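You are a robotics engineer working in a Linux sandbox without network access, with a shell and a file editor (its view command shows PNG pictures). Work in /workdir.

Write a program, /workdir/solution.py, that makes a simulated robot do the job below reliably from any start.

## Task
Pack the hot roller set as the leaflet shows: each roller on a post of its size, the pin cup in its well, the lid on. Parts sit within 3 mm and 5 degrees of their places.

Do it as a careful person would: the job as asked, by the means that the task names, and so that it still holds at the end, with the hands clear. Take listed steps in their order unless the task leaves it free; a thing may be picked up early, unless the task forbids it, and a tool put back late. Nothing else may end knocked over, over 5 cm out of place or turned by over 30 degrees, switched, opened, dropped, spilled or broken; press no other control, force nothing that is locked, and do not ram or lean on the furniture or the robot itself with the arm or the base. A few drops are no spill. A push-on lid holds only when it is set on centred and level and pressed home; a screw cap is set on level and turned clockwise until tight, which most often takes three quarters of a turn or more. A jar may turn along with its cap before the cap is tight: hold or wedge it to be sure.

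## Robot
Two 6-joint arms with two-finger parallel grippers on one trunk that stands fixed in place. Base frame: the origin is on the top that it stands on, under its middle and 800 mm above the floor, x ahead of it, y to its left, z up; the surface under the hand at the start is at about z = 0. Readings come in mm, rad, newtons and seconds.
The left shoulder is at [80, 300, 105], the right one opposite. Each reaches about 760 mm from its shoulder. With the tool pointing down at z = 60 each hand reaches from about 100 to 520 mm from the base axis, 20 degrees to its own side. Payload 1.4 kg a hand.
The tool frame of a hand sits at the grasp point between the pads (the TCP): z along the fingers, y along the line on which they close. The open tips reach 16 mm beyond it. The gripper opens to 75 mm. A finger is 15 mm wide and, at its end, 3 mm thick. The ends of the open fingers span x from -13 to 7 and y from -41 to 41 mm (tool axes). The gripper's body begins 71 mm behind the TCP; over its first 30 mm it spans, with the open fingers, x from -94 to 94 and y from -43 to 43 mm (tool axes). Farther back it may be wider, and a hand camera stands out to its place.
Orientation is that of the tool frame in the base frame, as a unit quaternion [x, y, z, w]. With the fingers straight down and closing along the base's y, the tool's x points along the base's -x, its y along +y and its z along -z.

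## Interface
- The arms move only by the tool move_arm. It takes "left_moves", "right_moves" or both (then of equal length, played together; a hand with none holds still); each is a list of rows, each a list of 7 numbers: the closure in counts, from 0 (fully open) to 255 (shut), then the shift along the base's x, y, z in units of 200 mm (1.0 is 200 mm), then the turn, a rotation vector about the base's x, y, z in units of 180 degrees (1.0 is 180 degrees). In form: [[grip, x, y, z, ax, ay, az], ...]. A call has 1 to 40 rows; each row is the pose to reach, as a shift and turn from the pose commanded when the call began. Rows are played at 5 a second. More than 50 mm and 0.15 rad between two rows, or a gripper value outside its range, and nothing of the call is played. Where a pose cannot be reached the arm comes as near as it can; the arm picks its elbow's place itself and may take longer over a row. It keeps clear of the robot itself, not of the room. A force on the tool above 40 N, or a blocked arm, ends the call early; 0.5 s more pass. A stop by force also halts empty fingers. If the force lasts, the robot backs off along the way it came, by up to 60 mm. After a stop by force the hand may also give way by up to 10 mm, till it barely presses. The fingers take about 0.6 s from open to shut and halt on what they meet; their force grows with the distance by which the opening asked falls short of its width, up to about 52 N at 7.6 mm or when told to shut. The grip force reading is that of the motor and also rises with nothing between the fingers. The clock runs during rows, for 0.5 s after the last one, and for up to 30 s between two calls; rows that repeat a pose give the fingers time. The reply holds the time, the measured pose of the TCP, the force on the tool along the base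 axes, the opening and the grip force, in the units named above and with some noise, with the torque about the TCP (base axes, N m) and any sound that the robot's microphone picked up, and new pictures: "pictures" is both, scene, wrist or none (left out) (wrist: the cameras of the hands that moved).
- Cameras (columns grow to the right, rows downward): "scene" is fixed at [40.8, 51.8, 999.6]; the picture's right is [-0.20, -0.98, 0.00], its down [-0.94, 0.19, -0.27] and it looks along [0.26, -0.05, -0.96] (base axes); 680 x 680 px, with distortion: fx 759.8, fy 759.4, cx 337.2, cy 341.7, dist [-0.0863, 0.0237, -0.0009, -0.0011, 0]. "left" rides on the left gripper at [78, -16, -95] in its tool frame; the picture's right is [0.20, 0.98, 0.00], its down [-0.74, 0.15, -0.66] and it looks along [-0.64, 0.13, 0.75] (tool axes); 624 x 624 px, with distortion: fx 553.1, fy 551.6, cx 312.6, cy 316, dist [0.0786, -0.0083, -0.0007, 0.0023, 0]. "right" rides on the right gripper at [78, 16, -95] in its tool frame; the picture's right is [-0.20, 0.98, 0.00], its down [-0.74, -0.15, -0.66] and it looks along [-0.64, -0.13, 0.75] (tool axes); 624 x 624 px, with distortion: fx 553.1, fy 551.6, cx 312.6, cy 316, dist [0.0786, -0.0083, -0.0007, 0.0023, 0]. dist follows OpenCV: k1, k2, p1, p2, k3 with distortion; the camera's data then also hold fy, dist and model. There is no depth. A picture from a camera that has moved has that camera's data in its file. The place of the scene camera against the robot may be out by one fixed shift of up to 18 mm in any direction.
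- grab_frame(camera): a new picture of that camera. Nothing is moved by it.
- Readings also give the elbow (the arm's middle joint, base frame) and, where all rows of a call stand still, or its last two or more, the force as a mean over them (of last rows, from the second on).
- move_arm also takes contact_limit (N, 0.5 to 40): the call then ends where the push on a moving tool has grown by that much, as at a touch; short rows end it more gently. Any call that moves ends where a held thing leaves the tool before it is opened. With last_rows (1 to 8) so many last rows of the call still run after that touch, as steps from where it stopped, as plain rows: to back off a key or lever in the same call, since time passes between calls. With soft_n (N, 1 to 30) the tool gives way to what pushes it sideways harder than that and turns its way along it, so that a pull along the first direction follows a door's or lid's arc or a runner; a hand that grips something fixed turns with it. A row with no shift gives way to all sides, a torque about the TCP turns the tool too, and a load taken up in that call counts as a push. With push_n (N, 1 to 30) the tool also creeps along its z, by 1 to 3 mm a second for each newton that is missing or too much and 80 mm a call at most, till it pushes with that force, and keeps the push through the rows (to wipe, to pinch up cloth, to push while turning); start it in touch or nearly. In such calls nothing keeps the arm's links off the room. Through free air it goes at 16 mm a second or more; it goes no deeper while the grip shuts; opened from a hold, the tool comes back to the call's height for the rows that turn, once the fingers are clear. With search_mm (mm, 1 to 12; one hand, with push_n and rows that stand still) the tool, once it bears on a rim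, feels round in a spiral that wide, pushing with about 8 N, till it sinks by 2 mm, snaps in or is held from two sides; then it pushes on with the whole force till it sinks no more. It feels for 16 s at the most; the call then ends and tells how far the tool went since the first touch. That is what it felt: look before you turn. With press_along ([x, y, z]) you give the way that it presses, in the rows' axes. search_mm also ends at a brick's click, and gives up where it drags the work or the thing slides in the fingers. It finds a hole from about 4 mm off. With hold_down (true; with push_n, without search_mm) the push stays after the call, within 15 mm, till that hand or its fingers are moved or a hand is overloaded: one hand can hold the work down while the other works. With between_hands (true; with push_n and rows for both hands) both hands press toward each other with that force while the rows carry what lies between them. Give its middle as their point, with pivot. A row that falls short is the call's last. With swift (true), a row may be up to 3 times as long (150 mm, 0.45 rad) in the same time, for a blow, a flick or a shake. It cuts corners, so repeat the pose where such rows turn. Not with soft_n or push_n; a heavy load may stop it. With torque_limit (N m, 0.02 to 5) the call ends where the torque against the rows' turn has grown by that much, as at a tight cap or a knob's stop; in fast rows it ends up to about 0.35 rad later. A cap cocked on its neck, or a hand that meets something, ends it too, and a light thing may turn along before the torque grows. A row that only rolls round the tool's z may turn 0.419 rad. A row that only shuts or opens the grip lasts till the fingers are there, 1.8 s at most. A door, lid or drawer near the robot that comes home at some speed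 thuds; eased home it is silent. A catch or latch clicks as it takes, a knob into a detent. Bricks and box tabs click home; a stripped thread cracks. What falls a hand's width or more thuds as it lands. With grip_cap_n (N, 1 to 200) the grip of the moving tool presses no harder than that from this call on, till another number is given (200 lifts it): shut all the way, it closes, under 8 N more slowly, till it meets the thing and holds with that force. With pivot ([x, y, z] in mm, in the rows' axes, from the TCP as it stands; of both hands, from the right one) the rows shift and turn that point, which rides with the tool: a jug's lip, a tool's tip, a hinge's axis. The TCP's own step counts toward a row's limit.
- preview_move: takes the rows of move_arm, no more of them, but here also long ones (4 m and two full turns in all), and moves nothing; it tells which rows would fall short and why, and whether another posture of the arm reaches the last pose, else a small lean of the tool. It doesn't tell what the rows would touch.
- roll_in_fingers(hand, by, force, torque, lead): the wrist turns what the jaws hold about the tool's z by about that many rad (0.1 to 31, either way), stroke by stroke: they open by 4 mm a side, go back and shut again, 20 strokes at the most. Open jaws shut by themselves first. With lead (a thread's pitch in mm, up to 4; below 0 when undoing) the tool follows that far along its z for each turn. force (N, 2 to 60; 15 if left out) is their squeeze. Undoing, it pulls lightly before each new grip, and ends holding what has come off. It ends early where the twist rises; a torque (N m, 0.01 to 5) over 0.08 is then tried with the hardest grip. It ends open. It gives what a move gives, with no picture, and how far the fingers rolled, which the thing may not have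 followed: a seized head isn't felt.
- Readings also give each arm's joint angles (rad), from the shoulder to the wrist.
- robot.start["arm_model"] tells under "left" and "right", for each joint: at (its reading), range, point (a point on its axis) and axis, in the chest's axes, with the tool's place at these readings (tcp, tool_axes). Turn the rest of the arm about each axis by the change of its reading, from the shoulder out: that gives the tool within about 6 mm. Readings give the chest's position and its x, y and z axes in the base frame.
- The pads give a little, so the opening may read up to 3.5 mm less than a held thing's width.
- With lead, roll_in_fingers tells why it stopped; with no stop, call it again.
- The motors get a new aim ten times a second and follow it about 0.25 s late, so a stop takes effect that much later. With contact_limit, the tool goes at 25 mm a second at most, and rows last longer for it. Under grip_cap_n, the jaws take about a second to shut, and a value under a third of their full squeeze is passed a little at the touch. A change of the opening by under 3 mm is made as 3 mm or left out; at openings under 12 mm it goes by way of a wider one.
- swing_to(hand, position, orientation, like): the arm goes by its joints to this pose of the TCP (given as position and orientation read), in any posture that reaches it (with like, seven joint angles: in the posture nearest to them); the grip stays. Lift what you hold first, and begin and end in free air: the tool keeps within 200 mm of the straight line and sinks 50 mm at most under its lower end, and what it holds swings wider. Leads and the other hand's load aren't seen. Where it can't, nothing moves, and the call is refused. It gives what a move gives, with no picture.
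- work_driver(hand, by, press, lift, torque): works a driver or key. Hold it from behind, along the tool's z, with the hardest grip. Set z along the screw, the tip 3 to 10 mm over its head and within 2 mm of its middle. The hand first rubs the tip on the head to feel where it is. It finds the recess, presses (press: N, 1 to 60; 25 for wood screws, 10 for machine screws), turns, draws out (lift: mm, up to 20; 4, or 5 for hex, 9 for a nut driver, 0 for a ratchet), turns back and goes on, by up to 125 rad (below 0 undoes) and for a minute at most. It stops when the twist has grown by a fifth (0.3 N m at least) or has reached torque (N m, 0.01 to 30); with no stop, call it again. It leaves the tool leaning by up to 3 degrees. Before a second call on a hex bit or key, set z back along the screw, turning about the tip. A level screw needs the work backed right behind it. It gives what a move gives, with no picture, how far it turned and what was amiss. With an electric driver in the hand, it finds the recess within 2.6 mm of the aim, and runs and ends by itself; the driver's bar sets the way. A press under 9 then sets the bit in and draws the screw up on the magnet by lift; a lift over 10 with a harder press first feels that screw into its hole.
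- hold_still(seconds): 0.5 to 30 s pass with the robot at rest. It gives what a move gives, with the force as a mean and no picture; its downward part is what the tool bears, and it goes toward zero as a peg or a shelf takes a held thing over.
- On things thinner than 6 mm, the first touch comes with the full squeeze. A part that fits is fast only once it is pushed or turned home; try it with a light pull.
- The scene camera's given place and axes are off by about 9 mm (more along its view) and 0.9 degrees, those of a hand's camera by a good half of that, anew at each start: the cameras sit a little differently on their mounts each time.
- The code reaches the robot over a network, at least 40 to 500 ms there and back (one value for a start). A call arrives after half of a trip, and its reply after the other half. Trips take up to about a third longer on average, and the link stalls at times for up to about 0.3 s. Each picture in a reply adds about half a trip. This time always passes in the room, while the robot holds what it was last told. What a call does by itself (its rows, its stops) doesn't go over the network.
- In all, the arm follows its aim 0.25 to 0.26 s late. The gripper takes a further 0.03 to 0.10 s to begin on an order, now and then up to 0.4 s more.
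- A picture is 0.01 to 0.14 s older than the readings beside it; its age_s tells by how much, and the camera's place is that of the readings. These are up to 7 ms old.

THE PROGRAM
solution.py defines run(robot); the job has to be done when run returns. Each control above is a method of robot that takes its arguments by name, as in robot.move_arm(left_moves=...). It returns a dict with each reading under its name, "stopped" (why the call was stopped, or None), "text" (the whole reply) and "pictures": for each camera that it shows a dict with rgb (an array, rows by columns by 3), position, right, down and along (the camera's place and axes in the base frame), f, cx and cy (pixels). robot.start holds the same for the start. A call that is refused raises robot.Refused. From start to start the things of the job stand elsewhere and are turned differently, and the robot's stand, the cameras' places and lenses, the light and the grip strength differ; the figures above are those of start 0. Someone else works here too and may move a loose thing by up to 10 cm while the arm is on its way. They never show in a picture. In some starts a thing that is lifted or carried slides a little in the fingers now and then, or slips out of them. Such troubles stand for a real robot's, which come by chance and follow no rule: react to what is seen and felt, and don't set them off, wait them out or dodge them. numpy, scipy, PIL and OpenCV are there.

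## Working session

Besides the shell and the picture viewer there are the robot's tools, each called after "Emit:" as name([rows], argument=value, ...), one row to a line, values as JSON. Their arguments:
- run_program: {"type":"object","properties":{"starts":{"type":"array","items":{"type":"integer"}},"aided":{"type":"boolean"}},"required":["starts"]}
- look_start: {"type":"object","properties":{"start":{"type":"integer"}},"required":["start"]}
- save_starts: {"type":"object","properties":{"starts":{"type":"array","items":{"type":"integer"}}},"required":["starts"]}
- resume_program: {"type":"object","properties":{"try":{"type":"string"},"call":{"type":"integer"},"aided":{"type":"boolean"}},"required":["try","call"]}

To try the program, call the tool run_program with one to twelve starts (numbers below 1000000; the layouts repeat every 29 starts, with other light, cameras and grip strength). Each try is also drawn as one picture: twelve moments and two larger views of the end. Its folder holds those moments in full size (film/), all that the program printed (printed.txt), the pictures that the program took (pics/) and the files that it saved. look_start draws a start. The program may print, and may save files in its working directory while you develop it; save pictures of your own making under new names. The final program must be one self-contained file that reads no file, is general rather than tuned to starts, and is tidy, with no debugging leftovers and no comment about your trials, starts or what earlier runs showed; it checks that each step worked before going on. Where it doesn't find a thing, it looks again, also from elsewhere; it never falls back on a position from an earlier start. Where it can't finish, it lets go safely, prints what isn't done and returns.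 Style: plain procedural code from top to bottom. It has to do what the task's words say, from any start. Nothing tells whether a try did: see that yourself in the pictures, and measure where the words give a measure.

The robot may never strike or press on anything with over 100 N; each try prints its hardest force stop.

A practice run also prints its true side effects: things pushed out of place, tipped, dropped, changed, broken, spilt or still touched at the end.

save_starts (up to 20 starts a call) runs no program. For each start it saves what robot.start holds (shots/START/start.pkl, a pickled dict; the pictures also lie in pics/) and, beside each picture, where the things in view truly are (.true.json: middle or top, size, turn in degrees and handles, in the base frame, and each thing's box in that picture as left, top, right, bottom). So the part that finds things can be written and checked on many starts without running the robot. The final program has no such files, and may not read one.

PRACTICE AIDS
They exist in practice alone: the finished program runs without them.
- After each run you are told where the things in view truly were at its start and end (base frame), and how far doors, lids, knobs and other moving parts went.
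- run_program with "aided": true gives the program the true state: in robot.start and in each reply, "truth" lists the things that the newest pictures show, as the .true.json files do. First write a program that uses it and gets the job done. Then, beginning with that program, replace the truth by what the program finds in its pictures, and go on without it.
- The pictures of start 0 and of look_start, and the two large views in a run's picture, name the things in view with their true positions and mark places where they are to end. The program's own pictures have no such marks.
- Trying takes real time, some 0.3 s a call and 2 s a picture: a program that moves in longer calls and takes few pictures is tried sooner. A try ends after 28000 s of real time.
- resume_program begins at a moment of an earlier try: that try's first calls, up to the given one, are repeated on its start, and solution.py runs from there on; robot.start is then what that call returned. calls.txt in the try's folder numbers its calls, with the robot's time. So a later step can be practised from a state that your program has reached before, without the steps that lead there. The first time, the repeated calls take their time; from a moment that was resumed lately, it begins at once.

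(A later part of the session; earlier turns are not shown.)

```bash
cd /workdir/dev; cat T.sh; grep -n "SETBACK" ../runs/044_start129/trace.txt ../runs/044_start135/trace.txt; echo; head -90 ../runs/044_start129/trace.txt | cut -c1-200
```

```text
T () 
{ 
    grep -v "^ \|Traceback\|run_path" ../runs/$1/trace.txt | awk -F'[][]' -v a=$2 -v b=$3 '$2>=a && $2<=b' | cut -c1-${4:-160}
}
../runs/044_start129/trace.txt:85:[107] SETBACK in get_bearings the lid is not to be found
../runs/044_start129/trace.txt:104:[120] SETBACK in take the large roller 1 is not where it was
../runs/044_start129/trace.txt:277:[253] SETBACK in look_over_case the case is not where it was
../runs/044_start135/trace.txt:185:[128] SETBACK in glide out of reach
../runs/044_start135/trace.txt:224:[151] SETBACK in glide out of reach
../runs/044_start135/trace.txt:444:[319] SETBACK in travel something is in the way of the right hand
../runs/044_start135/trace.txt:445:[320] SETBACK in recover something is in the way of the right hand
../runs/044_start135/trace.txt:446:[321] SETBACK in recover something is in the way of the right hand

[1] travel right [ 166.1 -591.4  180. ] err [-1.1  1.3  0.5  0.3  0.1 -0.1] F[ 0.2 -0.1  0.3] w74.9 t5.0
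[2] travel left [239.2  46.2 287.4] err [ 0.2  1.7 -0.2  0.2 -0.3  0.1] F[1.2 0.2 0.6] w74.9 t9.6
[3] find left camera ce[298,2,5]
[3] find left camera l1[220,192,5] m1[300,192,5] s1[380,191,5] s2[301,261,5] cp[175,73,5]
[3] stock left camera missing l2 l3 m2 m3 s3 ld True packed 0
[4] travel left [282.4  48.4 160. ] err [-0.  -0.1  0.8  0.3 -0.2 -0.4] F[ 0.8 -1.9 -0.1] w74.9 t25.2
[5] look left ok ce mt BAD 
[6] travel left [308.5 109.  190. ] err [ 0.9 -0.6 -1.1 -0.1  0.3 -0.1] F[-1.9  0.5 -2.2] w74.9 t28.6
[7] look left ok ce mt BAD 
[8] travel left [206.8 -21.9 190. ] err [ 0.6 -0.7 -0.4 -0.1  0.   0.2] F[ 1.5 -2.4  0.4] w74.9 t33.3
[9] look left ok ce mt BAD 
[11] travel left [166.1 591.2 180. ] err [ 2.1 -0.5  0.4 -0.  -0.   0.2] F[1.3 0.6 1.7] w74.9 t42.8
[12] travel right [282.2 -46.4 160. ] err [ 0.6  2.2 -1.2 -0.3  0.3  0.2] F[-0.1  0.1 -0.4] w74.9 t49.7
[13] look right ok ce s1 mt m1 BAD 
[14] travel right [ 309.5 -107.1  190. ] err [-1.7 -0.7 -0.7  0.   0.4  0.3] F[-1.3 -0.1 -1.7] w74.9 t53.3
[15] look right ok ce mt m1 s1 cp s2 BAD 
[16] travel right [205.7  23.9 190. ] err [ 2.3  1.2 -1.  -0.2  0.1 -0.2] F[1.3 1.5 2. ] w74.9 t58.0
[17] look right ok ce mt m1 BAD 
[18] travel right [226.6 -37.6 277. ] err [-2.3 -0.8  0.2  0.1  0.  -0.2] F[-0.2 -0.2 -0.6] w74.9 t64.4
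[19] stock right camera missing l2 l3 m2 m3 s3 ld True packed 0
[20] travel right [249.1 110.4 266.9] err [ 3.4 -3.3 -0.1 -0.2 -0.2  0.2] F[-0.5 -0.7  0. ] w74.9 t71.0
[21] find right camera l2[379,261,5] l3[300,331,5] m2[379,331,5] m3[220,262,5]
[21] stock right camera missing s3 ld True packed 0
[23] travel right [ 166.1 -591.4  180. ] err [ 1.4  2.6 -0.6 -0.1 -0.  -0. ] F[ 0.5  0.6 -0.1] w74.9 t86.1
[25] travel left [ 227.3 -200.3  252.3] err [ 1.3  0.5 -0.7 -0.  -0.3  0.2] F[ 2.1 -2.9  2.5] w74.9 t97.6
[26] stock left camera missing s3 ld True packed 0
[27] travel left [ 71.9 -76.6 278.1] err [0.4 3.  1.3 0.2 0.1 0. ] F[ 0.1  0.5 -0.3] w74.9 t103.8
[28] stock left camera missing s3 ld True packed 0
[30] travel left [166.1 591.2 180. ] err [ 0.4  0.8 -3.1  0.2  0.4 -0.4] F[0.3 2.3 0.8] w74.9 t116.3
[32] travel right [158.5 253.1 259. ] err [-0.6 -0.4 -1.1  0.1 -0.3 -0.1] F[2.9 3.7 2.6] w74.9 t128.8
[33] find right camera s3[219,331,5]
[33] stock right camera missing ld True packed 0
[34] travel right [ 37.8  69.5 279.2] err [ 0.8  0.4  5.  -0.8  0.4 -0. ] F[-0.1 -0.1 -1.2] w74.9 t135.2
[35] stock right camera missing ld True packed 0
[36] travel right [ 375.7 -119.4  279.6] err [-1.8  0.9 -3.6  0.7 -0.3  0.2] F[-1.3  0.4 -2.5] w74.9 t142.1
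[37] stock right camera missing ld True packed 0
[38] travel right [ 166.1 -591.4  180. ] err [ 2.7 -2.3 -2.8 -0.1  0.1  0.2] F[-0.7  0.7 -0.5] w74.9 t149.3
[40] travel left [ 186.5 -293.4  208.5] err [ 1.  -0.7 -4.8 -0.  -0.5 -0.1] F[ 1.9 -3.7  1.5] w74.9 t161.2
[41] stock left camera missing ld True packed 0
[43] travel left [364.5 248.5 281.4] err [ 0.5 -2.8  2.2  0.1  0.2  0.6] F[ 0.5 -0.2  1. ] w74.9 t171.1
[44] stock left camera missing ld True packed 0
[45] travel left [166.1 591.2 180. ] err [ 1.   0.1 -0.2  0.5 -0.1 -0.3] F[0.3 1.8 1.8] w74.9 t178.2
[46] travel right [ 404.5 -384.1  268.7] err [-2.1 -3.1  1.5 -0.4 -0.1 -0.2] F[-0.1  0.6 -0.1] w74.9 t182.3
[47] stock right camera missing ld True packed 0
[48] travel right [ 166.1 -591.4  180. ] err [ 1.4 -0.2 -2.2 -0.3  0.1  0.1] F[-0.4  2.3 -0.7] w74.9 t186.9
[50] travel left [ -41.5 -187.8  257. ] err [ 1.2 -0.4 -0.4 -0.1 -0.4 -0.1] F[-0.2 -2.3  2.2] w74.9 t200.2
[51] stock left camera missing ld True packed 0
[53] travel left [166.1 591.2 180. ] err [ 0.5  1.5 -0.2  0.1 -0.3 -0.3] F[1.4 4.2 3.9] w74.9 t213.9
[55] travel right [ -1.2 209.6 262.7] err [ 1.3  0.5  1.  -0.2  0.  -0. ] F[0.9 1.7 1.4] w74.9 t227.0
[56] stock right camera missing ld True packed 0
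[57] travel right [187.5 284.6 218.8] err [-2.8  1.   3.  -0.3 -0.3 -0.3] F[-3.6 -4.1 -0.6] w74.9 t232.3
[58] stock right camera missing ld True packed 0
[60] travel right [ 166.1 -591.4  180. ] err [ 3.5 -2.5 -1.   0.2  0.1 -0.2] F[ 0.5 -2.2  0.1] w74.9 t245.4
[61] travel left [400.8 430.9 279.9] err [-0.3  0.4 -1.4 -0.2 -0.5  0.2] F[-2.7 -1.3 -3.3] w74.9 t250.3
[62] stock left camera missing ld True packed 0
[65] travel left [ 163.7 -209.9  192.7] err [ 0.6 -0.7  1.3 -0.4 -0.2 -0.3] F[ 0.8 -1.9  1.8] w74.9 t272.4
[66] stock left camera missing ld True packed 0
[68] travel left [166.1 591.2 180. ] err [-0.4  1.8 -1.3  0.1  0.1 -0.2] F[1.1 5.  4.5] w74.9 t286.5
[70] travel right [ -6.2 109.  240.8] err [ 1.6 -0.5  1.1 -0.2 -0.   0.1] F[1.4 0.1 0.9] w74.9 t297.2
[71] stock right camera missing ld True packed 0
[72] travel right [367.7  -8.  267.5] err [-1.7  2.1 -0.2  0.2  0.2  0.1] F[2.8 1.  3.4] w74.9 t302.9
[73] stock right camera missing ld True packed 0
[75] travel right [ 214.8 -498.5  253.5] err [ 0.2  0.7  1.  -0.   0.1 -0.1] F[-0.2  0.4  0.3] w74.9 t312.9
[76] stock right camera missing ld True packed 0
[78] travel right [351.4 103.  248.2] err [-0.7 -2.2  1.6 -0.  -0.   0.1] F[-3.6 -3.8 -3.9] w74.9 t324.1
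[79] stock right camera missing ld True packed 0
[81] travel right [ 166.1 -591.4  180. ] err [ 1.8 -0.8 -1.1 -0.2  0.2 -0. ] F[1.2 1.1 0.1] w74.9 t335.4
[83] travel left [ 13.8 -90.4 265.4] err [ 1.6 -1.5  0.6  0.1 -0.1  0.2] F[ 1.  -0.2  0.1] w74.9 t345.4
[84] stock left camera missing ld True packed 0
[86] travel left [166.1 591.2 180. ] err [ 1.   1.8  0.6  0.3 -0.4 -0.2] F[0.  0.5 0. ] w74.9 t357.5
[88] travel right [-22.9 147.7 275. ] err [ 2.2 -1.  -0.8  0.1 -0.2 -0.2] F[-0.3  2.4  1.2] w74.9 t369.6
[89] stock right camera missing ld True packed 0
[91] travel right [ 166.1 -591.4  180. ] err [ 1.1 -0.1  0.8  0.  -0.1 -0.2] F[-0.2  1.9 -1.6] w74.9 t383.5
[93] travel left [  7.  507.9 195.3] err [ 0.5 -0.5 -0.7  0.3 -0.1 -0. ] F[ 1.8  0.7 -0.3] w74.9 t392.9
[94] stock left camera missing ld True packed 0
[96] travel left [166.1 591.2 180. ] err [-0.2  1.2 -1.1  0.1 -0.2 -0.3] F[0.3 1.7 0.3] w74.9 t403.9
[98] travel right [  12.1 -523.   239.8] err [ 0.6  0.2  1.4 -0.4  0.2 -0.2] F[ 2.2 -0.7  0.2] w74.9 t413.0
[99] stock right camera missing ld True packed 0
[101] travel right [ 166.1 -591.4  180. ] err [-0.1  0.  -1.2 -0.   0.5  0.5] F[-0.7  0.4 -0.9] w74.9 t423.7
[103] travel left [  19.5 -230.7  261.1] err [-0.2 -0.3 -3.4 -0.4 -0.4  0.3] F[-0.1  2.1 -1.9] w74.9 t437.0
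[104] stock left camera missing ld True packed 0
[106] travel left [166.1 591.2 180. ] err [ 2.9 -2.4 -2.   0.2  0.1 -0. ] F[-0.6 -1.4 -0.9] w74.9 t450.4
[107] look scene ok ce mt l1 l2 l3 m1 m2 m3 s1 s2 s3 cp BAD 
[107] stock scene camera missing ld True packed 0
[107] SETBACK in get_bearings the lid is not to be found
[107] RECOVERED
[108] travel right [239.9 -53.  286.5] err [ 1.8 -3.2 -0.  -0.4 -0.2 -0.1] F[ 0.4 -1.4  0.4] w74.9 t459.9
[109] stock right camera missing ld True packed 0
[110] travel right [228.3 126.2 279. ] err [-0.9 -0.1 -1.9  0.2  0.1  0.3] F[-1.3 -1.4 -2.3] w74.9 t464.5
[111] stock right camera missing ld True packed 0
```

```bash
cd /workdir/dev; sed -n 90,112p ../runs/044_start129/trace.txt | cut -c1-200; echo ...; sed -n 268,290p ../runs/044_start129/trace.txt | cut -c1-200; cat sv.py; ls ../runs/044_start129/pics | head -20
```

```text
[111] stock right camera missing ld True packed 0
[113] travel right [ 166.1 -591.4  180. ] err [ 2.4 -0.  -0.3 -0.1  0.2 -0.1] F[-0.4  1.2 -1.3] w74.9 t477.3
[115] travel left [ 212.6 -199.   253.8] err [ 1.5  1.8 -1.8 -0.3 -0.5 -0.1] F[-3.6  4.4 -4.6] w74.9 t489.4
[116] stock left camera missing ld True packed 0
[117] travel left [ 78.2 -82.8 277.5] err [ 1.3  0.4  3.4  0.5  0.1 -0.2] F[-0.2 -0.2  0.5] w74.9 t494.0
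[118] find left camera ld[300,-263,5]
[118] stock left camera missing  True packed 0
[118] SEARCHED
[118] plan large roller 1 [218.8 191.6   5.4] left cost 0.9 gap 9 pitch 15 None
[118] plan large roller 2 [378.6 261.8   4.9] left cost 0.7 gap 9 pitch 15 None
[118] plan large roller 3 [298.8 331.5   5.1] left cost 0.7 gap 9 pitch 15 None
[119] travel left [218.9 191.6  95.4] err [ 0.  -0.7  1.   0.1 -0.5 -0.2] F[ 0.2 -0.1 -1. ] w54.0 t501.3
[120] look left ok ce s1 cp mt BAD m1:116/.53/.41/.3
[120] follow large roller 1 False l1:140/.29/.27/.0 None [219.6 190.8   5.4  -0.    0.1   0. ]
[120] SETBACK in take the large roller 1 is not where it was
[121] RECOVERED
[122] travel left [166.1 591.2 180. ] err [ 2.3 -0.5 -2.3 -0.   0.3  0.3] F[ 0.5 -1.6 -1.6] w54.0 t511.4
[124] travel right [175.5 130.2 281.6] err [ 1.  -0.2 -0.7 -0.1 -0.1 -0.1] F[-0.1  1.4  2.1] w74.9 t521.6
[125] find right camera l1[265,217,5]
[125] stock right camera missing  True packed 0
[125] SEARCHED
[125] plan large roller 1 [264.7 216.9   5. ] left cost 1.1 gap 9 pitch 15 None
[125] plan large roller 2 [379.5 261.1   4.9] left cost 1.1 gap 9 pitch 15 None
...
[246] travel left [256.3  83.6 166.2] err [ 1.2  0.3 -1.2 -0.   0.1 -0.3] F[-0.5 -0.2 -1.1] w20.9 t750.9
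[247] look left ok ce l1 l2 m1 s1 m2 mt BAD 
[247] follow small roller 3 True s3:123/.78/.76/.8 left [  9.1   0.4  49.3 -10.1  -0.2  -0. ]
[248]   glide  [256.3  83.3 154.1] err [ 0.  -0.4 -2.2 -0.1  0.2  0.2] F[ 0.4  1.4 -0.9] w20.9 t753.5
[249] look left ok  BAD l1:97/.24/.21/.6 m1:135/.23/.21/.7 s1:149/.43/.39/.7
[249] follow small roller 3 True s3:123/.79/.77/.7 left [  9.1   0.3  49.3 -10.1  -0.1  -0. ]
[251] travel left [166.1 591.2 180. ] err [ 0.2  0.9 -3.3 -0.   0.7  0. ] F[1.  2.7 1.8] w20.9 t763.4
[252] travel right [289.1 -35.  258.7] err [-1.  -2.9  0.4 -0.1 -0.4 -0.2] F[-3.2 -1.3 -2.3] w74.9 t769.5
[253] stock right camera missing  True packed 6
[253] SETBACK in look_over_case the case is not where it was
[254] RECOVERED
[255] travel right [ 166.1 -591.4  180. ] err [ 2.   1.  -1.9 -0.2  0.7  0.1] F[ 1.3 -1.8  0.4] w74.9 t778.9
[257] travel left [255.8  83.1 164.9] err [-1.2  0.6 -1.4  0.1 -0.1 -0.6] F[ 0.9 -0.2  0.5] w20.9 t787.9
[258] look left ok l2 m3 ce l3 m1 cp mt l1 ld BAD 
[258] follow small roller 3 True s3:123/.81/.78/.7 left [  9.2   0.3  49.3 -10.2  -0.1  -0. ]
[259]   glide  [256.   82.7 154.1] err [-0.5  0.3 -1.   0.2  0.1 -0.2] F[ 0.7 -0.5  0.6] w20.9 t790.5
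[260] look left ok ce l2 m3 l3 cp m1 mt l1 ld BAD 
[260] follow small roller 3 True s3:123/.80/.75/.7 left [  9.2   0.3  49.4 -10.2  -0.1  -0. ]
[261]   settle err [-0.2  0.4  1.2  0.2  0.2 -0.2] sag [ 0.1  0.  -0.2  0.1  0.1 -0.3] F[ 0.2 -0.5  0.8] w20.9 t792.9
[262]   DIP [-0.1  0.1 40.7  0.  -0.  -0.3] F[ 1.2 -2.7  0.7] w20.9 t795.3
[263]   glide PRESS [255.9  82.6  97. ] err [-0.4 -0.1  2.7 -0.3 -0.1  0.5] F[ 1.9 -1.2  5.2] w20.9 t797.9
[264] grip (29.0,) F[0.7 1.  0.2] w28.8 t799.1
[266] look left ok ce l2 m3 cp l3 m1 m2 mt ld l1 BAD 
"""snapshot viewer: sv.py [-b] run:call ...  (call = trace index just after the picture); -b shows the state before it"""
import os; os.environ['OMP_NUM_THREADS']=os.environ['OPENBLAS_NUM_THREADS']='1'
import pickle,gzip,glob,sys,numpy as np
from PIL import Image
g={'__name__':'sol'}
exec(''.join(open(f'/workdir/dev/p{k}.py').read() for k in (1,2,3)),g); exec(open('/workdir/dev/tu.py').read(),g)
_C={}
def data(run):
    if run not in _C:
        d=glob.glob(f'/workdir/runs/{run}')[0]; start,LOG=pickle.load(open(d+'/log.pkl','rb'))
        files=sorted(glob.glob(d+'/pics/*.png'),key=lambda f:int(os.path.basename(f).split('_')[0])); q={c:[f for f in files if f.endswith(c+'.png')] for c in('left','right','scene')}
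        pics={}; q={c:f[len(f)-sum(c in r['pictures'] for k,a,r in LOG):] for c,f in q.items()}
        for i,(k,a,r) in enumerate(LOG):
            for c,p in r['pictures'].items(): pics[i+1]=(c,p,q[c].pop(0))
        _C[run]=(start,LOG,pics,pickle.loads(gzip.open(d+'/snap.pkl').read()))
    return _C[run]
def load(run,n,before=False):
    start,LOG,pics,snap=data(run); k=max(i for i in snap if i<=n-before)
    vars(g['S']).update(pickle.loads(snap[k]))
    if n in pics:
        c,p,f=pics[n]; p=dict(p,rgb=np.array(Image.open(f).convert('RGB'))); return g['new_view'](c,p),p['rgb']
if __name__=='__main__':
    ims=[];lab=[]; args=[a for a in sys.argv[1:] if a[0]!='-']; run=None
    for a in args:
        if ':' in a: run,a=a.split(':')
        v,rgb=load(run,int(a),'-b' in sys.argv); ims.append(g['overlay'](v,rgb) if '-r' not in sys.argv else rgb); lab.append(f'{run}:{a}')
    g['sheet'](ims,1 if len(ims)==1 else 2 if len(ims)<5 else 3,size=900 if len(ims)==1 else 700 if len(ims)<5 else 520,labels=lab)
000_left.json
000_left.png
000_right.json
000_right.png
000_scene.json
000_scene.png
004_left.json
004_left.png
007_left.json
007_left.png
009_left.json
009_left.png
012_left.json
012_left.png
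018_right.json
018_right.png
020_right.json
020_right.png
023_right.json
023_right.png
```

```bash
cd /workdir/dev; sed -n 176,188p ../runs/044_start135/trace.txt | cut -c1-200; echo ...;  sed -n 214,230p ../runs/044_start135/trace.txt | cut -c1-200; echo ...; sed -n 432,470p ../runs/044_start135/trace.txt | cut -c1-200
```

```text
[121] plan medium roller 1 [298.6 242.3   5. ] left cost 1.1 gap 9 pitch 10 None
[121] plan medium roller 2 [380.1 381.4   4.8] left cost 1.1 gap 9 pitch 10 None
[121] plan medium roller 3 [ 41.4 159.6   0.4] left cost 5.0 gap 9 pitch 20 None
[123] travel right [ 166.  -591.2  180. ] err [ 1.8  0.3 -0.5 -0.2 -0.3 -0.4] F[ 0.1 -0.3 -0.1] w46.9 t354.4
[125] travel left [ 41.5 159.5  90.4] err [-0.4 -1.1 -0.3  0.1 -0.6  0.1] F[ 0.3  1.9 -0.3] w47.3 t363.2
[126] look left ok cp BAD 
[126] follow medium roller 3 True m3:135/.71/.67/.8 None [ 40.8 159.4   0.5   0.1   0.1  -0. ]
[127]   settle err [-0.2 -1.2  4.3 -0.7  0.1 -0. ] sag [-0.   0.1 -0.1 -0.  -0.1 -0.1] F[ 0.3  1.9 -0.3] w47.3 t363.2
[128] TEXT left hand out of reach, approached as far as the arm can: row 5 (row 5: the arm would meet the robot's body; short by 6.0 mm and 0.0 rad)
[128] SETBACK in glide out of reach
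[129] RECOVERED
[129] plan medium roller 1 [298.6 242.3   5. ] left cost 0.7 gap 9 pitch 10 None
[129] plan medium roller 2 [380.1 381.4   4.8] left cost 0.7 gap 9 pitch 10 None
...
[145] follow medium roller 3 True m3:134/.71/.69/1.0 None [ 40.5 159.3   0.6  -0.   -0.   -0. ]
[146] == take medium roller 3 None [None, None]
[146] plan medium roller 1 [298.5 242.3   5. ] left cost 1.1 gap 9 pitch 10 None
[146] plan medium roller 2 [379.8 381.4   4.8] left cost 1.1 gap 9 pitch 10 None
[146] plan medium roller 3 [ 40.5 159.3   0.6] right cost 5.7 gap 9 pitch 35 None
[148] travel right [ 40.5 159.3  90.6] err [ 0.4 -1.1  0.8  0.3  0.1  0.1] F[ 0.3 -3.8 -2.3] w46.9 t434.0
[149] look right ok  BAD 
[149] follow medium roller 3 True m3:106/.82/.79/1.0 None [ 40.4 158.8   0.5   0.1  -0.   -0. ]
[150]   settle err [ 0.6 -0.1  7.1  0.1 -0.3 -0.2] sag [-0.   0.   0.  -0.2 -0.2 -0.1] F[ 0.3 -3.8 -2.3] w46.9 t434.0
[151] TEXT right hand out of reach, approached as far as the arm can: row 6 (row 6: the arm would meet the robot's body; short by 6.0 mm and 0.0 rad)
[151] SETBACK in glide out of reach
[152] RECOVERED
[152] plan medium roller 1 [298.5 242.3   5. ] left cost 1.1 gap 9 pitch 10 None
[152] plan medium roller 2 [379.9 381.4   4.8] left cost 1.1 gap 9 pitch 10 None
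[152] plan medium roller 3 [ 40.4 158.8   0.5] right cost 6.3 gap 9 pitch 20 None
[153] travel right [ 40.4 158.7  90.5] err [-1.2 -0.1 -6.  -0.2  0.3  0.3] F[0.9 2.5 1.7] w46.9 t442.7
[154] look right ok  BAD 
...
[309] travel right [ 294.7 -213.2  145.9] err [-2.8 -2.  -4.9 -0.4  1.2  0.4] F[-1.2 -0.3 -2. ] w35.7 t797.0
[310] look right ok  BAD 
[310] follow lid True ld:120/.82/.80/.7 None [ 294.5 -213.5    5.5   -0.3    0.1   -0.7]
[312]   settle err [ 0.  -1.1 -1.4  1.1  0.5 -0.5] sag [ 0.4  0.6 -1.5  1.5  0.4  0.1] F[0.4 0.4 1.2] w35.7 t799.4
[313]   glide  [ 294.7 -213.   106. ] err [-2.  -0.1 -2.5 -0.1  1.1 -0.1] F[-0.8 -0.6  1.7] w35.7 t801.5
[314]   settle err [-0.3  0.3 -1.9  0.   0.7  0.6] sag [ 0.5  0.5 -1.5  1.4  0.5  0.1] F[1.5 0.3 2.4] w35.7 t802.8
[315] grip (0, 45) F[-1.8  0.   0.6] w17.7 t804.9
[316]   glide  [ 293.9 -212.8  128.3] err [-4.9 -1.2 -9.3  0.5  2.1 -0.3] F[ 0.2  0.2 -2.2] w17.7 t806.8
[316] == take lid None [None, 'lid']
[317] travel right [292.5  45.2 233.9] err [ -3.7  -4.  -12.3  -1.1   2.5   0.7] F[ 1.5  1.8 -0.4] w17.7 t813.2
[318] look right ok mt l1 l3 m3 s2 s3 m2 ce BAD 
[318] follow lid True ld:79/.75/.71/.8 right [ 40.   -0.1  88.8 -24.2  -0.   -0.5]
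[319] SETBACK in travel something is in the way of the right hand
[320] SETBACK in recover something is in the way of the right hand
[321] SETBACK in recover something is in the way of the right hand
[322] RECOVERED
[323] travel right [292.3  45.8 234. ] err [ -0.4  -2.  -13.2  -1.1   1.6   0.5] F[-0.1 -1.5 -2.6] w17.7 t825.3
[324] look right ok mt l1 l3 m3 s2 s3 m2 ce BAD 
[324] follow lid True ld:79/.75/.70/.8 right [ 39.9  -0.1  88.9 -24.1  -0.   -0.4]
[325] travel right [296.8  51.4 183.7] err [ -0.3  -3.7 -15.3  -1.    2.    0.8] F[-2.8 -2.5 -5.5] w17.7 t829.0
[326] look right ok l3 s2 s3 l2 m1 m3 l1 s1 ce m2 BAD mt:164/.44/.39/-1.0
[326] follow lid True ld:83/.63/.59/.8 right [ 39.6  -0.2  89.2 -24.    0.1  -0.2]
[327]   glide  [297.2  51.1 151.5] err [-0.7  0.1 -6.8 -0.4  0.6  0.1] F[3.3 4.7 0.8] w17.7 t831.9
[328] look right ok l2 l3 s2 s3 m1 s1 l1 m3 BAD mt:125/.44/.36/-1.0
[328] follow lid True ld:86/.58/.52/.7 right [ 39.2  -0.5  89.5 -23.8   0.2  -0.1]
[336]   settle err [-1.3 -1.3 -6.6 -0.3  0.3  0.1] sag [ 0.  -0.6 -1.5  1.1 -0.   0. ] F[ 0.5  0.8 -2.9] w17.7 t844.0
[337]   DIP [-0.9  1.2 -0.9  0.1  0.   0. ] F[3.9 5.6 4. ] w17.7 t846.3
[338]   glide PRESS [297.2  50.8 136.9] err [-1.  -1.   0.4 -0.2  0.1  0.1] F[-1.   0.1  1.5] w17.7 t847.6
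[340]   glide  [297.2  50.8 137.9] err [-0.   2.3  3.2  0.2 -1.1 -0. ] F[ 0.7  1.  -1. ] w17.7 t852.0
[341] grip (24.9,) F[1.6 0.8 0.2] w24.8 t853.3
[343] look right ok mt l3 s2 s3 l1 m3 l2 m2 ce BAD 
[343] follow lid True ld:122/.65/.60/.9 case [-0.6  1.8 35.1  0.  -0.  89.9]
[343] == seat lid True [None, None]
[345] travel right [ 166.  -591.2  180. ] err [ 0.7  0.3 -2.5 -0.6  0.4 -0.3] F[-1.   2.1 -2.7] w24.8 t866.3
[345] packed 11 cpu 96 {'case': [297.1, 50.7, 5.2, -0.1, 0.1, -0.8], 'cup': [295.5, -33.2, 49.1, -0.9, 0.1, -0.9], 'lid': [297.1, 50.7, 41.3, -0.0, 0.1, 89.2]}
```

```bash
cd /workdir/dev; grep -n "sag\|SETBACK\|TEXT\|^\[[0-9]*\] travel right\|== " ../runs/044_start135/trace.txt | sed -n 1,400p | awk -F'[][]' '$2>=120' | cut -c1-170 | head -120
```

```text
175:[121] == take medium roller 3 None [None, None]
179:[123] travel right [ 166.  -591.2  180. ] err [ 1.8  0.3 -0.5 -0.2 -0.3 -0.4] F[ 0.1 -0.3 -0.1] w46.9 t354.4
183:[127]   settle err [-0.2 -1.2  4.3 -0.7  0.1 -0. ] sag [-0.   0.1 -0.1 -0.  -0.1 -0.1] F[ 0.3  1.9 -0.3] w47.3 t363.2
184:[128] TEXT left hand out of reach, approached as far as the arm can: row 5 (row 5: the arm would meet the robot's body; short by 6.0 mm and 0.0 rad)
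185:[128] SETBACK in glide out of reach
193:[133] == take medium roller 3 None [None, None]
200:[138] == take medium roller 3 None [None, None]
207:[141] == take medium roller 3 None [None, None]
212:[144] travel right [ 40.8 159.4  90.6] err [ 0.5 -0.6 -0.8  0.3 -0.2  0.4] F[1.2 6.3 1.3] w46.9 t422.5
215:[146] == take medium roller 3 None [None, None]
219:[148] travel right [ 40.5 159.3  90.6] err [ 0.4 -1.1  0.8  0.3  0.1  0.1] F[ 0.3 -3.8 -2.3] w46.9 t434.0
222:[150]   settle err [ 0.6 -0.1  7.1  0.1 -0.3 -0.2] sag [-0.   0.   0.  -0.2 -0.2 -0.1] F[ 0.3 -3.8 -2.3] w46.9 t434.0
223:[151] TEXT right hand out of reach, approached as far as the arm can: row 6 (row 6: the arm would meet the robot's body; short by 6.0 mm and 0.0 rad)
224:[151] SETBACK in glide out of reach
229:[153] travel right [ 40.4 158.7  90.5] err [-1.2 -0.1 -6.  -0.2  0.3  0.3] F[0.9 2.5 1.7] w46.9 t442.7
232:[155] == take medium roller 3 None [None, None]
236:[157] travel right [ 166.  -591.2  180. ] err [-1.3 -2.6 -5.8 -0.2  0.8  0.1] F[ 0.4 -1.9  2. ] w46.9 t456.9
240:[161] == take medium roller 3 None [None, None]
247:[164] == take medium roller 3 None [None, None]
252:[169] travel right [ 41.  159.9  90.6] err [-0.5 -1.  -4.4 -0.3  0.9  0.7] F[-0.4  2.4  1.1] w46.9 t510.2
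255:[171] == take medium roller 3 None [None, None]
259:[172] travel right [ 42.5 155.1  90.3] err [-1.4  0.8 -0.8 -0.5  0.3 -0.2] F[0.  0.6 0.5] w46.9 t516.4
262:[174]   settle err [-0.9  1.2  4.7 -0.3  0.2  0.4] sag [ 0.  -0.4 -1.   0.7  0.2  0.1] F[0.  0.6 0.5] w46.9 t516.4
264:[176]   settle err [-0.9  0.3 -2.1 -0.6  0.1  0.1] sag [ 0.  -0.6 -0.8  0.7  0.2  0.1] F[-0.3 -0.5 -0.1] w46.9 t520.8
267:[178] == take medium roller 3 None [None, 'medium roller 3']
268:[179] travel right [291.5  79.7 163.1] err [-3.2 -1.7 -1.9 -0.7  0.3 -0.1] F[-1.9 -0.5 -1.6] w27.9 t529.6
274:[184]   settle err [-0.3  0.2 -1.5  0.1 -0.3  0.8] sag [ 0.1 -0.4 -1.1  0.9  0.5 -0.1] F[1.2 0.3 0.9] w27.9 t536.1
280:[189] == seat medium roller 3 True [None, None]
283:[191] travel right [ 166.  -591.2  180. ] err [-1.9 -0.3 -1.8 -0.1  0.1 -0.2] F[ 2.4 -2.4  1.9] w36.0 t555.9
287:[195]   settle err [-0.1  0.8  0.6 -0.6  0.7 -0. ] sag [-0.2 -0.1 -0.5  0.3 -0.5 -0.3] F[1.1 0.4 0. ] w47.3 t562.3
289:[197]   settle err [ 0.6  0.6 -0.3 -0.5 -0.1 -0.2] sag [-0.2 -0.1 -0.4  0.3 -0.5 -0.3] F[-2.3 -1.8 -1. ] w47.3 t565.8
292:[199] == take medium roller 2 None ['medium roller 2', None]
299:[204]   settle err [ 0.2 -0.6 -1.3  0.2  0.5  2.4] sag [-0.2 -0.2 -0.5  0.2 -0.4 -0.2] F[ 2.2 -1.2  0.8] w27.5 t579.8
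305:[209] == seat medium roller 2 True [None, None]
310:[213]   settle err [ 0.9 -0.4  0.3  0.5  1.7  0. ] sag [-0.1 -0.4 -0.3  0.1 -0.4 -0.3] F[0.1 0.8 0.4] w46.6 t595.4
312:[214]   settle err [-0.8  0.1  0.1  0.1 -0.1 -0.1] sag [-0.1 -0.3 -0.3  0.1 -0.4 -0.3] F[-0.6  0.  -0.7] w46.6 t597.5
315:[216] == take medium roller 1 None ['medium roller 1', None]
322:[221]   settle err [-0.4 -0.2  1.3  0.1  0.1  1.7] sag [-0.1 -0.3 -0.3  0.1 -0.4 -0.1] F[ 1.  -1.6  0.2] w27.9 t611.0
328:[226] == seat medium roller 1 True [None, None]
335:[229]   settle err [-0.7 -0.5  5.   0.3 -0.3  0.3] sag [-0.1 -0.1 -0.4  0.2 -0.4 -0.2] F[0.8 0.3 0.9] w39.8 t626.9
337:[230]   settle err [ 1.1  0.4 -0.8  0.1 -0.  -0.2] sag [-0.1 -0.2 -0.4  0.2 -0.4 -0.1] F[ 0.8  0.3 -1.3] w39.8 t630.3
340:[232] == take small roller 3 None ['small roller 3', None]
347:[237]   settle err [ 0.  -0.2  2.3  0.  -0.2 -0.6] sag [-0.1  0.1 -0.6  0.4 -0.5 -0.2] F[ 2.1 -1.8  2.4] w20.7 t645.1
353:[242] == seat small roller 3 True [None, None]
359:[245]   settle err [-0.3  0.2  4.2  0.1  0.5  0.2] sag [-0.   0.  -0.6  0.4 -0.5 -0.2] F[ 3.7 -0.5  1.9] w39.8 t661.0
361:[246]   settle err [-0.2  0.3  0.1  0.1  0.3  0. ] sag [-0.  -0.  -0.5  0.3 -0.5 -0.2] F[0.3 0.  0.5] w39.8 t664.2
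364:[248] == take small roller 2 None ['small roller 2', None]
371:[253]   settle err [ 0.2  0.3 -0.1  0.8  0.4  1.7] sag [-0.1 -0.1 -0.4  0.2 -0.3 -0.2] F[ 1.2 -0.5 -0.2] w21.1 t677.5
377:[258] == seat small roller 2 True [None, None]
382:[261]   settle err [-0.4  1.1  3.6  0.2 -0.1  0.1] sag [-0.2 -0.  -0.6  0.3 -0.4 -0.2] F[ 1.1 -0.1  0.5] w40.1 t691.2
384:[262]   settle err [1.  0.3 0.  0.  0.  0.2] sag [-0.2 -0.1 -0.6  0.3 -0.4 -0.2] F[-2.6  0.7 -1.1] w40.1 t694.4
387:[264] == take small roller 1 None ['small roller 1', None]
394:[270]   settle err [ 0.1  0.4  1.1  0.3 -0.2  3.2] sag [-0.1 -0.2 -0.7  0.3 -0.4 -0. ] F[-0.3  0.6 -1.1] w20.7 t709.9
400:[275] == seat small roller 1 True [None, None]
403:[278] travel right [113.  121.9  76. ] err [-2.7  0.8  2.6  0.4  0.5  0.1] F[-0.5 -2.4 -0.9] w52.0 t739.2
406:[281]   settle err [-0.7 -0.2  0.7 -0.9 -3.  -0.2] sag [ 0.1 -0.3 -1.4  1.1  0.3 -0.1] F[-0.1 -0.7 -0.6] w52.0 t741.8
408:[283]   settle err [ 0.8 -0.2  2.  -0.2 -1.8 -0.2] sag [-0.  -0.4 -1.3  1.  -0.1 -0.3] F[1.5 1.2 1.8] w52.0 t745.4
411:[285] == take cup None [None, 'cup']
412:[287] travel right [292.3 -34.4 164.3] err [-2.5 -2.6 -3.1 -0.6  0.4 -0.4] F[2.  1.8 1.7] w33.7 t760.1
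415:[289] travel right [292.4 -32.2 118.6] err [-1.8 -2.5 -3.2 -0.2  0.6  0.1] F[ 0.4  1.5 -1.2] w33.7 t762.9
421:[300]   settle err [-1.2 -0.3 -1.5  1.   0.3 -0.1] sag [ 0.1  0.5 -1.5  1.5  0.   0. ] F[-0.8  1.1  3.3] w33.7 t777.6
427:[305] == seat cup True [None, None]
428:[306] travel right [266.8  11.4 253.2] err [-2.1 -0.9 -8.5  0.3  0.2  0. ] F[2.1 1.7 2.2] w40.5 t789.8
432:[309] travel right [ 294.7 -213.2  145.9] err [-2.8 -2.  -4.9 -0.4  1.2  0.4] F[-1.2 -0.3 -2. ] w35.7 t797.0
435:[312]   settle err [ 0.  -1.1 -1.4  1.1  0.5 -0.5] sag [ 0.4  0.6 -1.5  1.5  0.4  0.1] F[0.4 0.4 1.2] w35.7 t799.4
437:[314]   settle err [-0.3  0.3 -1.9  0.   0.7  0.6] sag [ 0.5  0.5 -1.5  1.4  0.5  0.1] F[1.5 0.3 2.4] w35.7 t802.8
440:[316] == take lid None [None, 'lid']
441:[317] travel right [292.5  45.2 233.9] err [ -3.7  -4.  -12.3  -1.1   2.5   0.7] F[ 1.5  1.8 -0.4] w17.7 t813.2
444:[319] SETBACK in travel something is in the way of the right hand
445:[320] SETBACK in recover something is in the way of the right hand
446:[321] SETBACK in recover something is in the way of the right hand
448:[323] travel right [292.3  45.8 234. ] err [ -0.4  -2.  -13.2  -1.1   1.6   0.5] F[-0.1 -1.5 -2.6] w17.7 t825.3
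451:[325] travel right [296.8  51.4 183.7] err [ -0.3  -3.7 -15.3  -1.    2.    0.8] F[-2.8 -2.5 -5.5] w17.7 t829.0
457:[336]   settle err [-1.3 -1.3 -6.6 -0.3  0.3  0.1] sag [ 0.  -0.6 -1.5  1.1 -0.   0. ] F[ 0.5  0.8 -2.9] w17.7 t844.0
464:[343] == seat lid True [None, None]
465:[345] travel right [ 166.  -591.2  180. ] err [ 0.7  0.3 -2.5 -0.6  0.4 -0.3] F[-1.   2.1 -2.7] w24.8 t866.3
```

```bash
cd /workdir/dev; export OMP_NUM_THREADS=1 OPENBLAS_NUM_THREADS=1; python3 sv.py 044_start129:26 37 41 47 107 118
```

```text
(no output)
```

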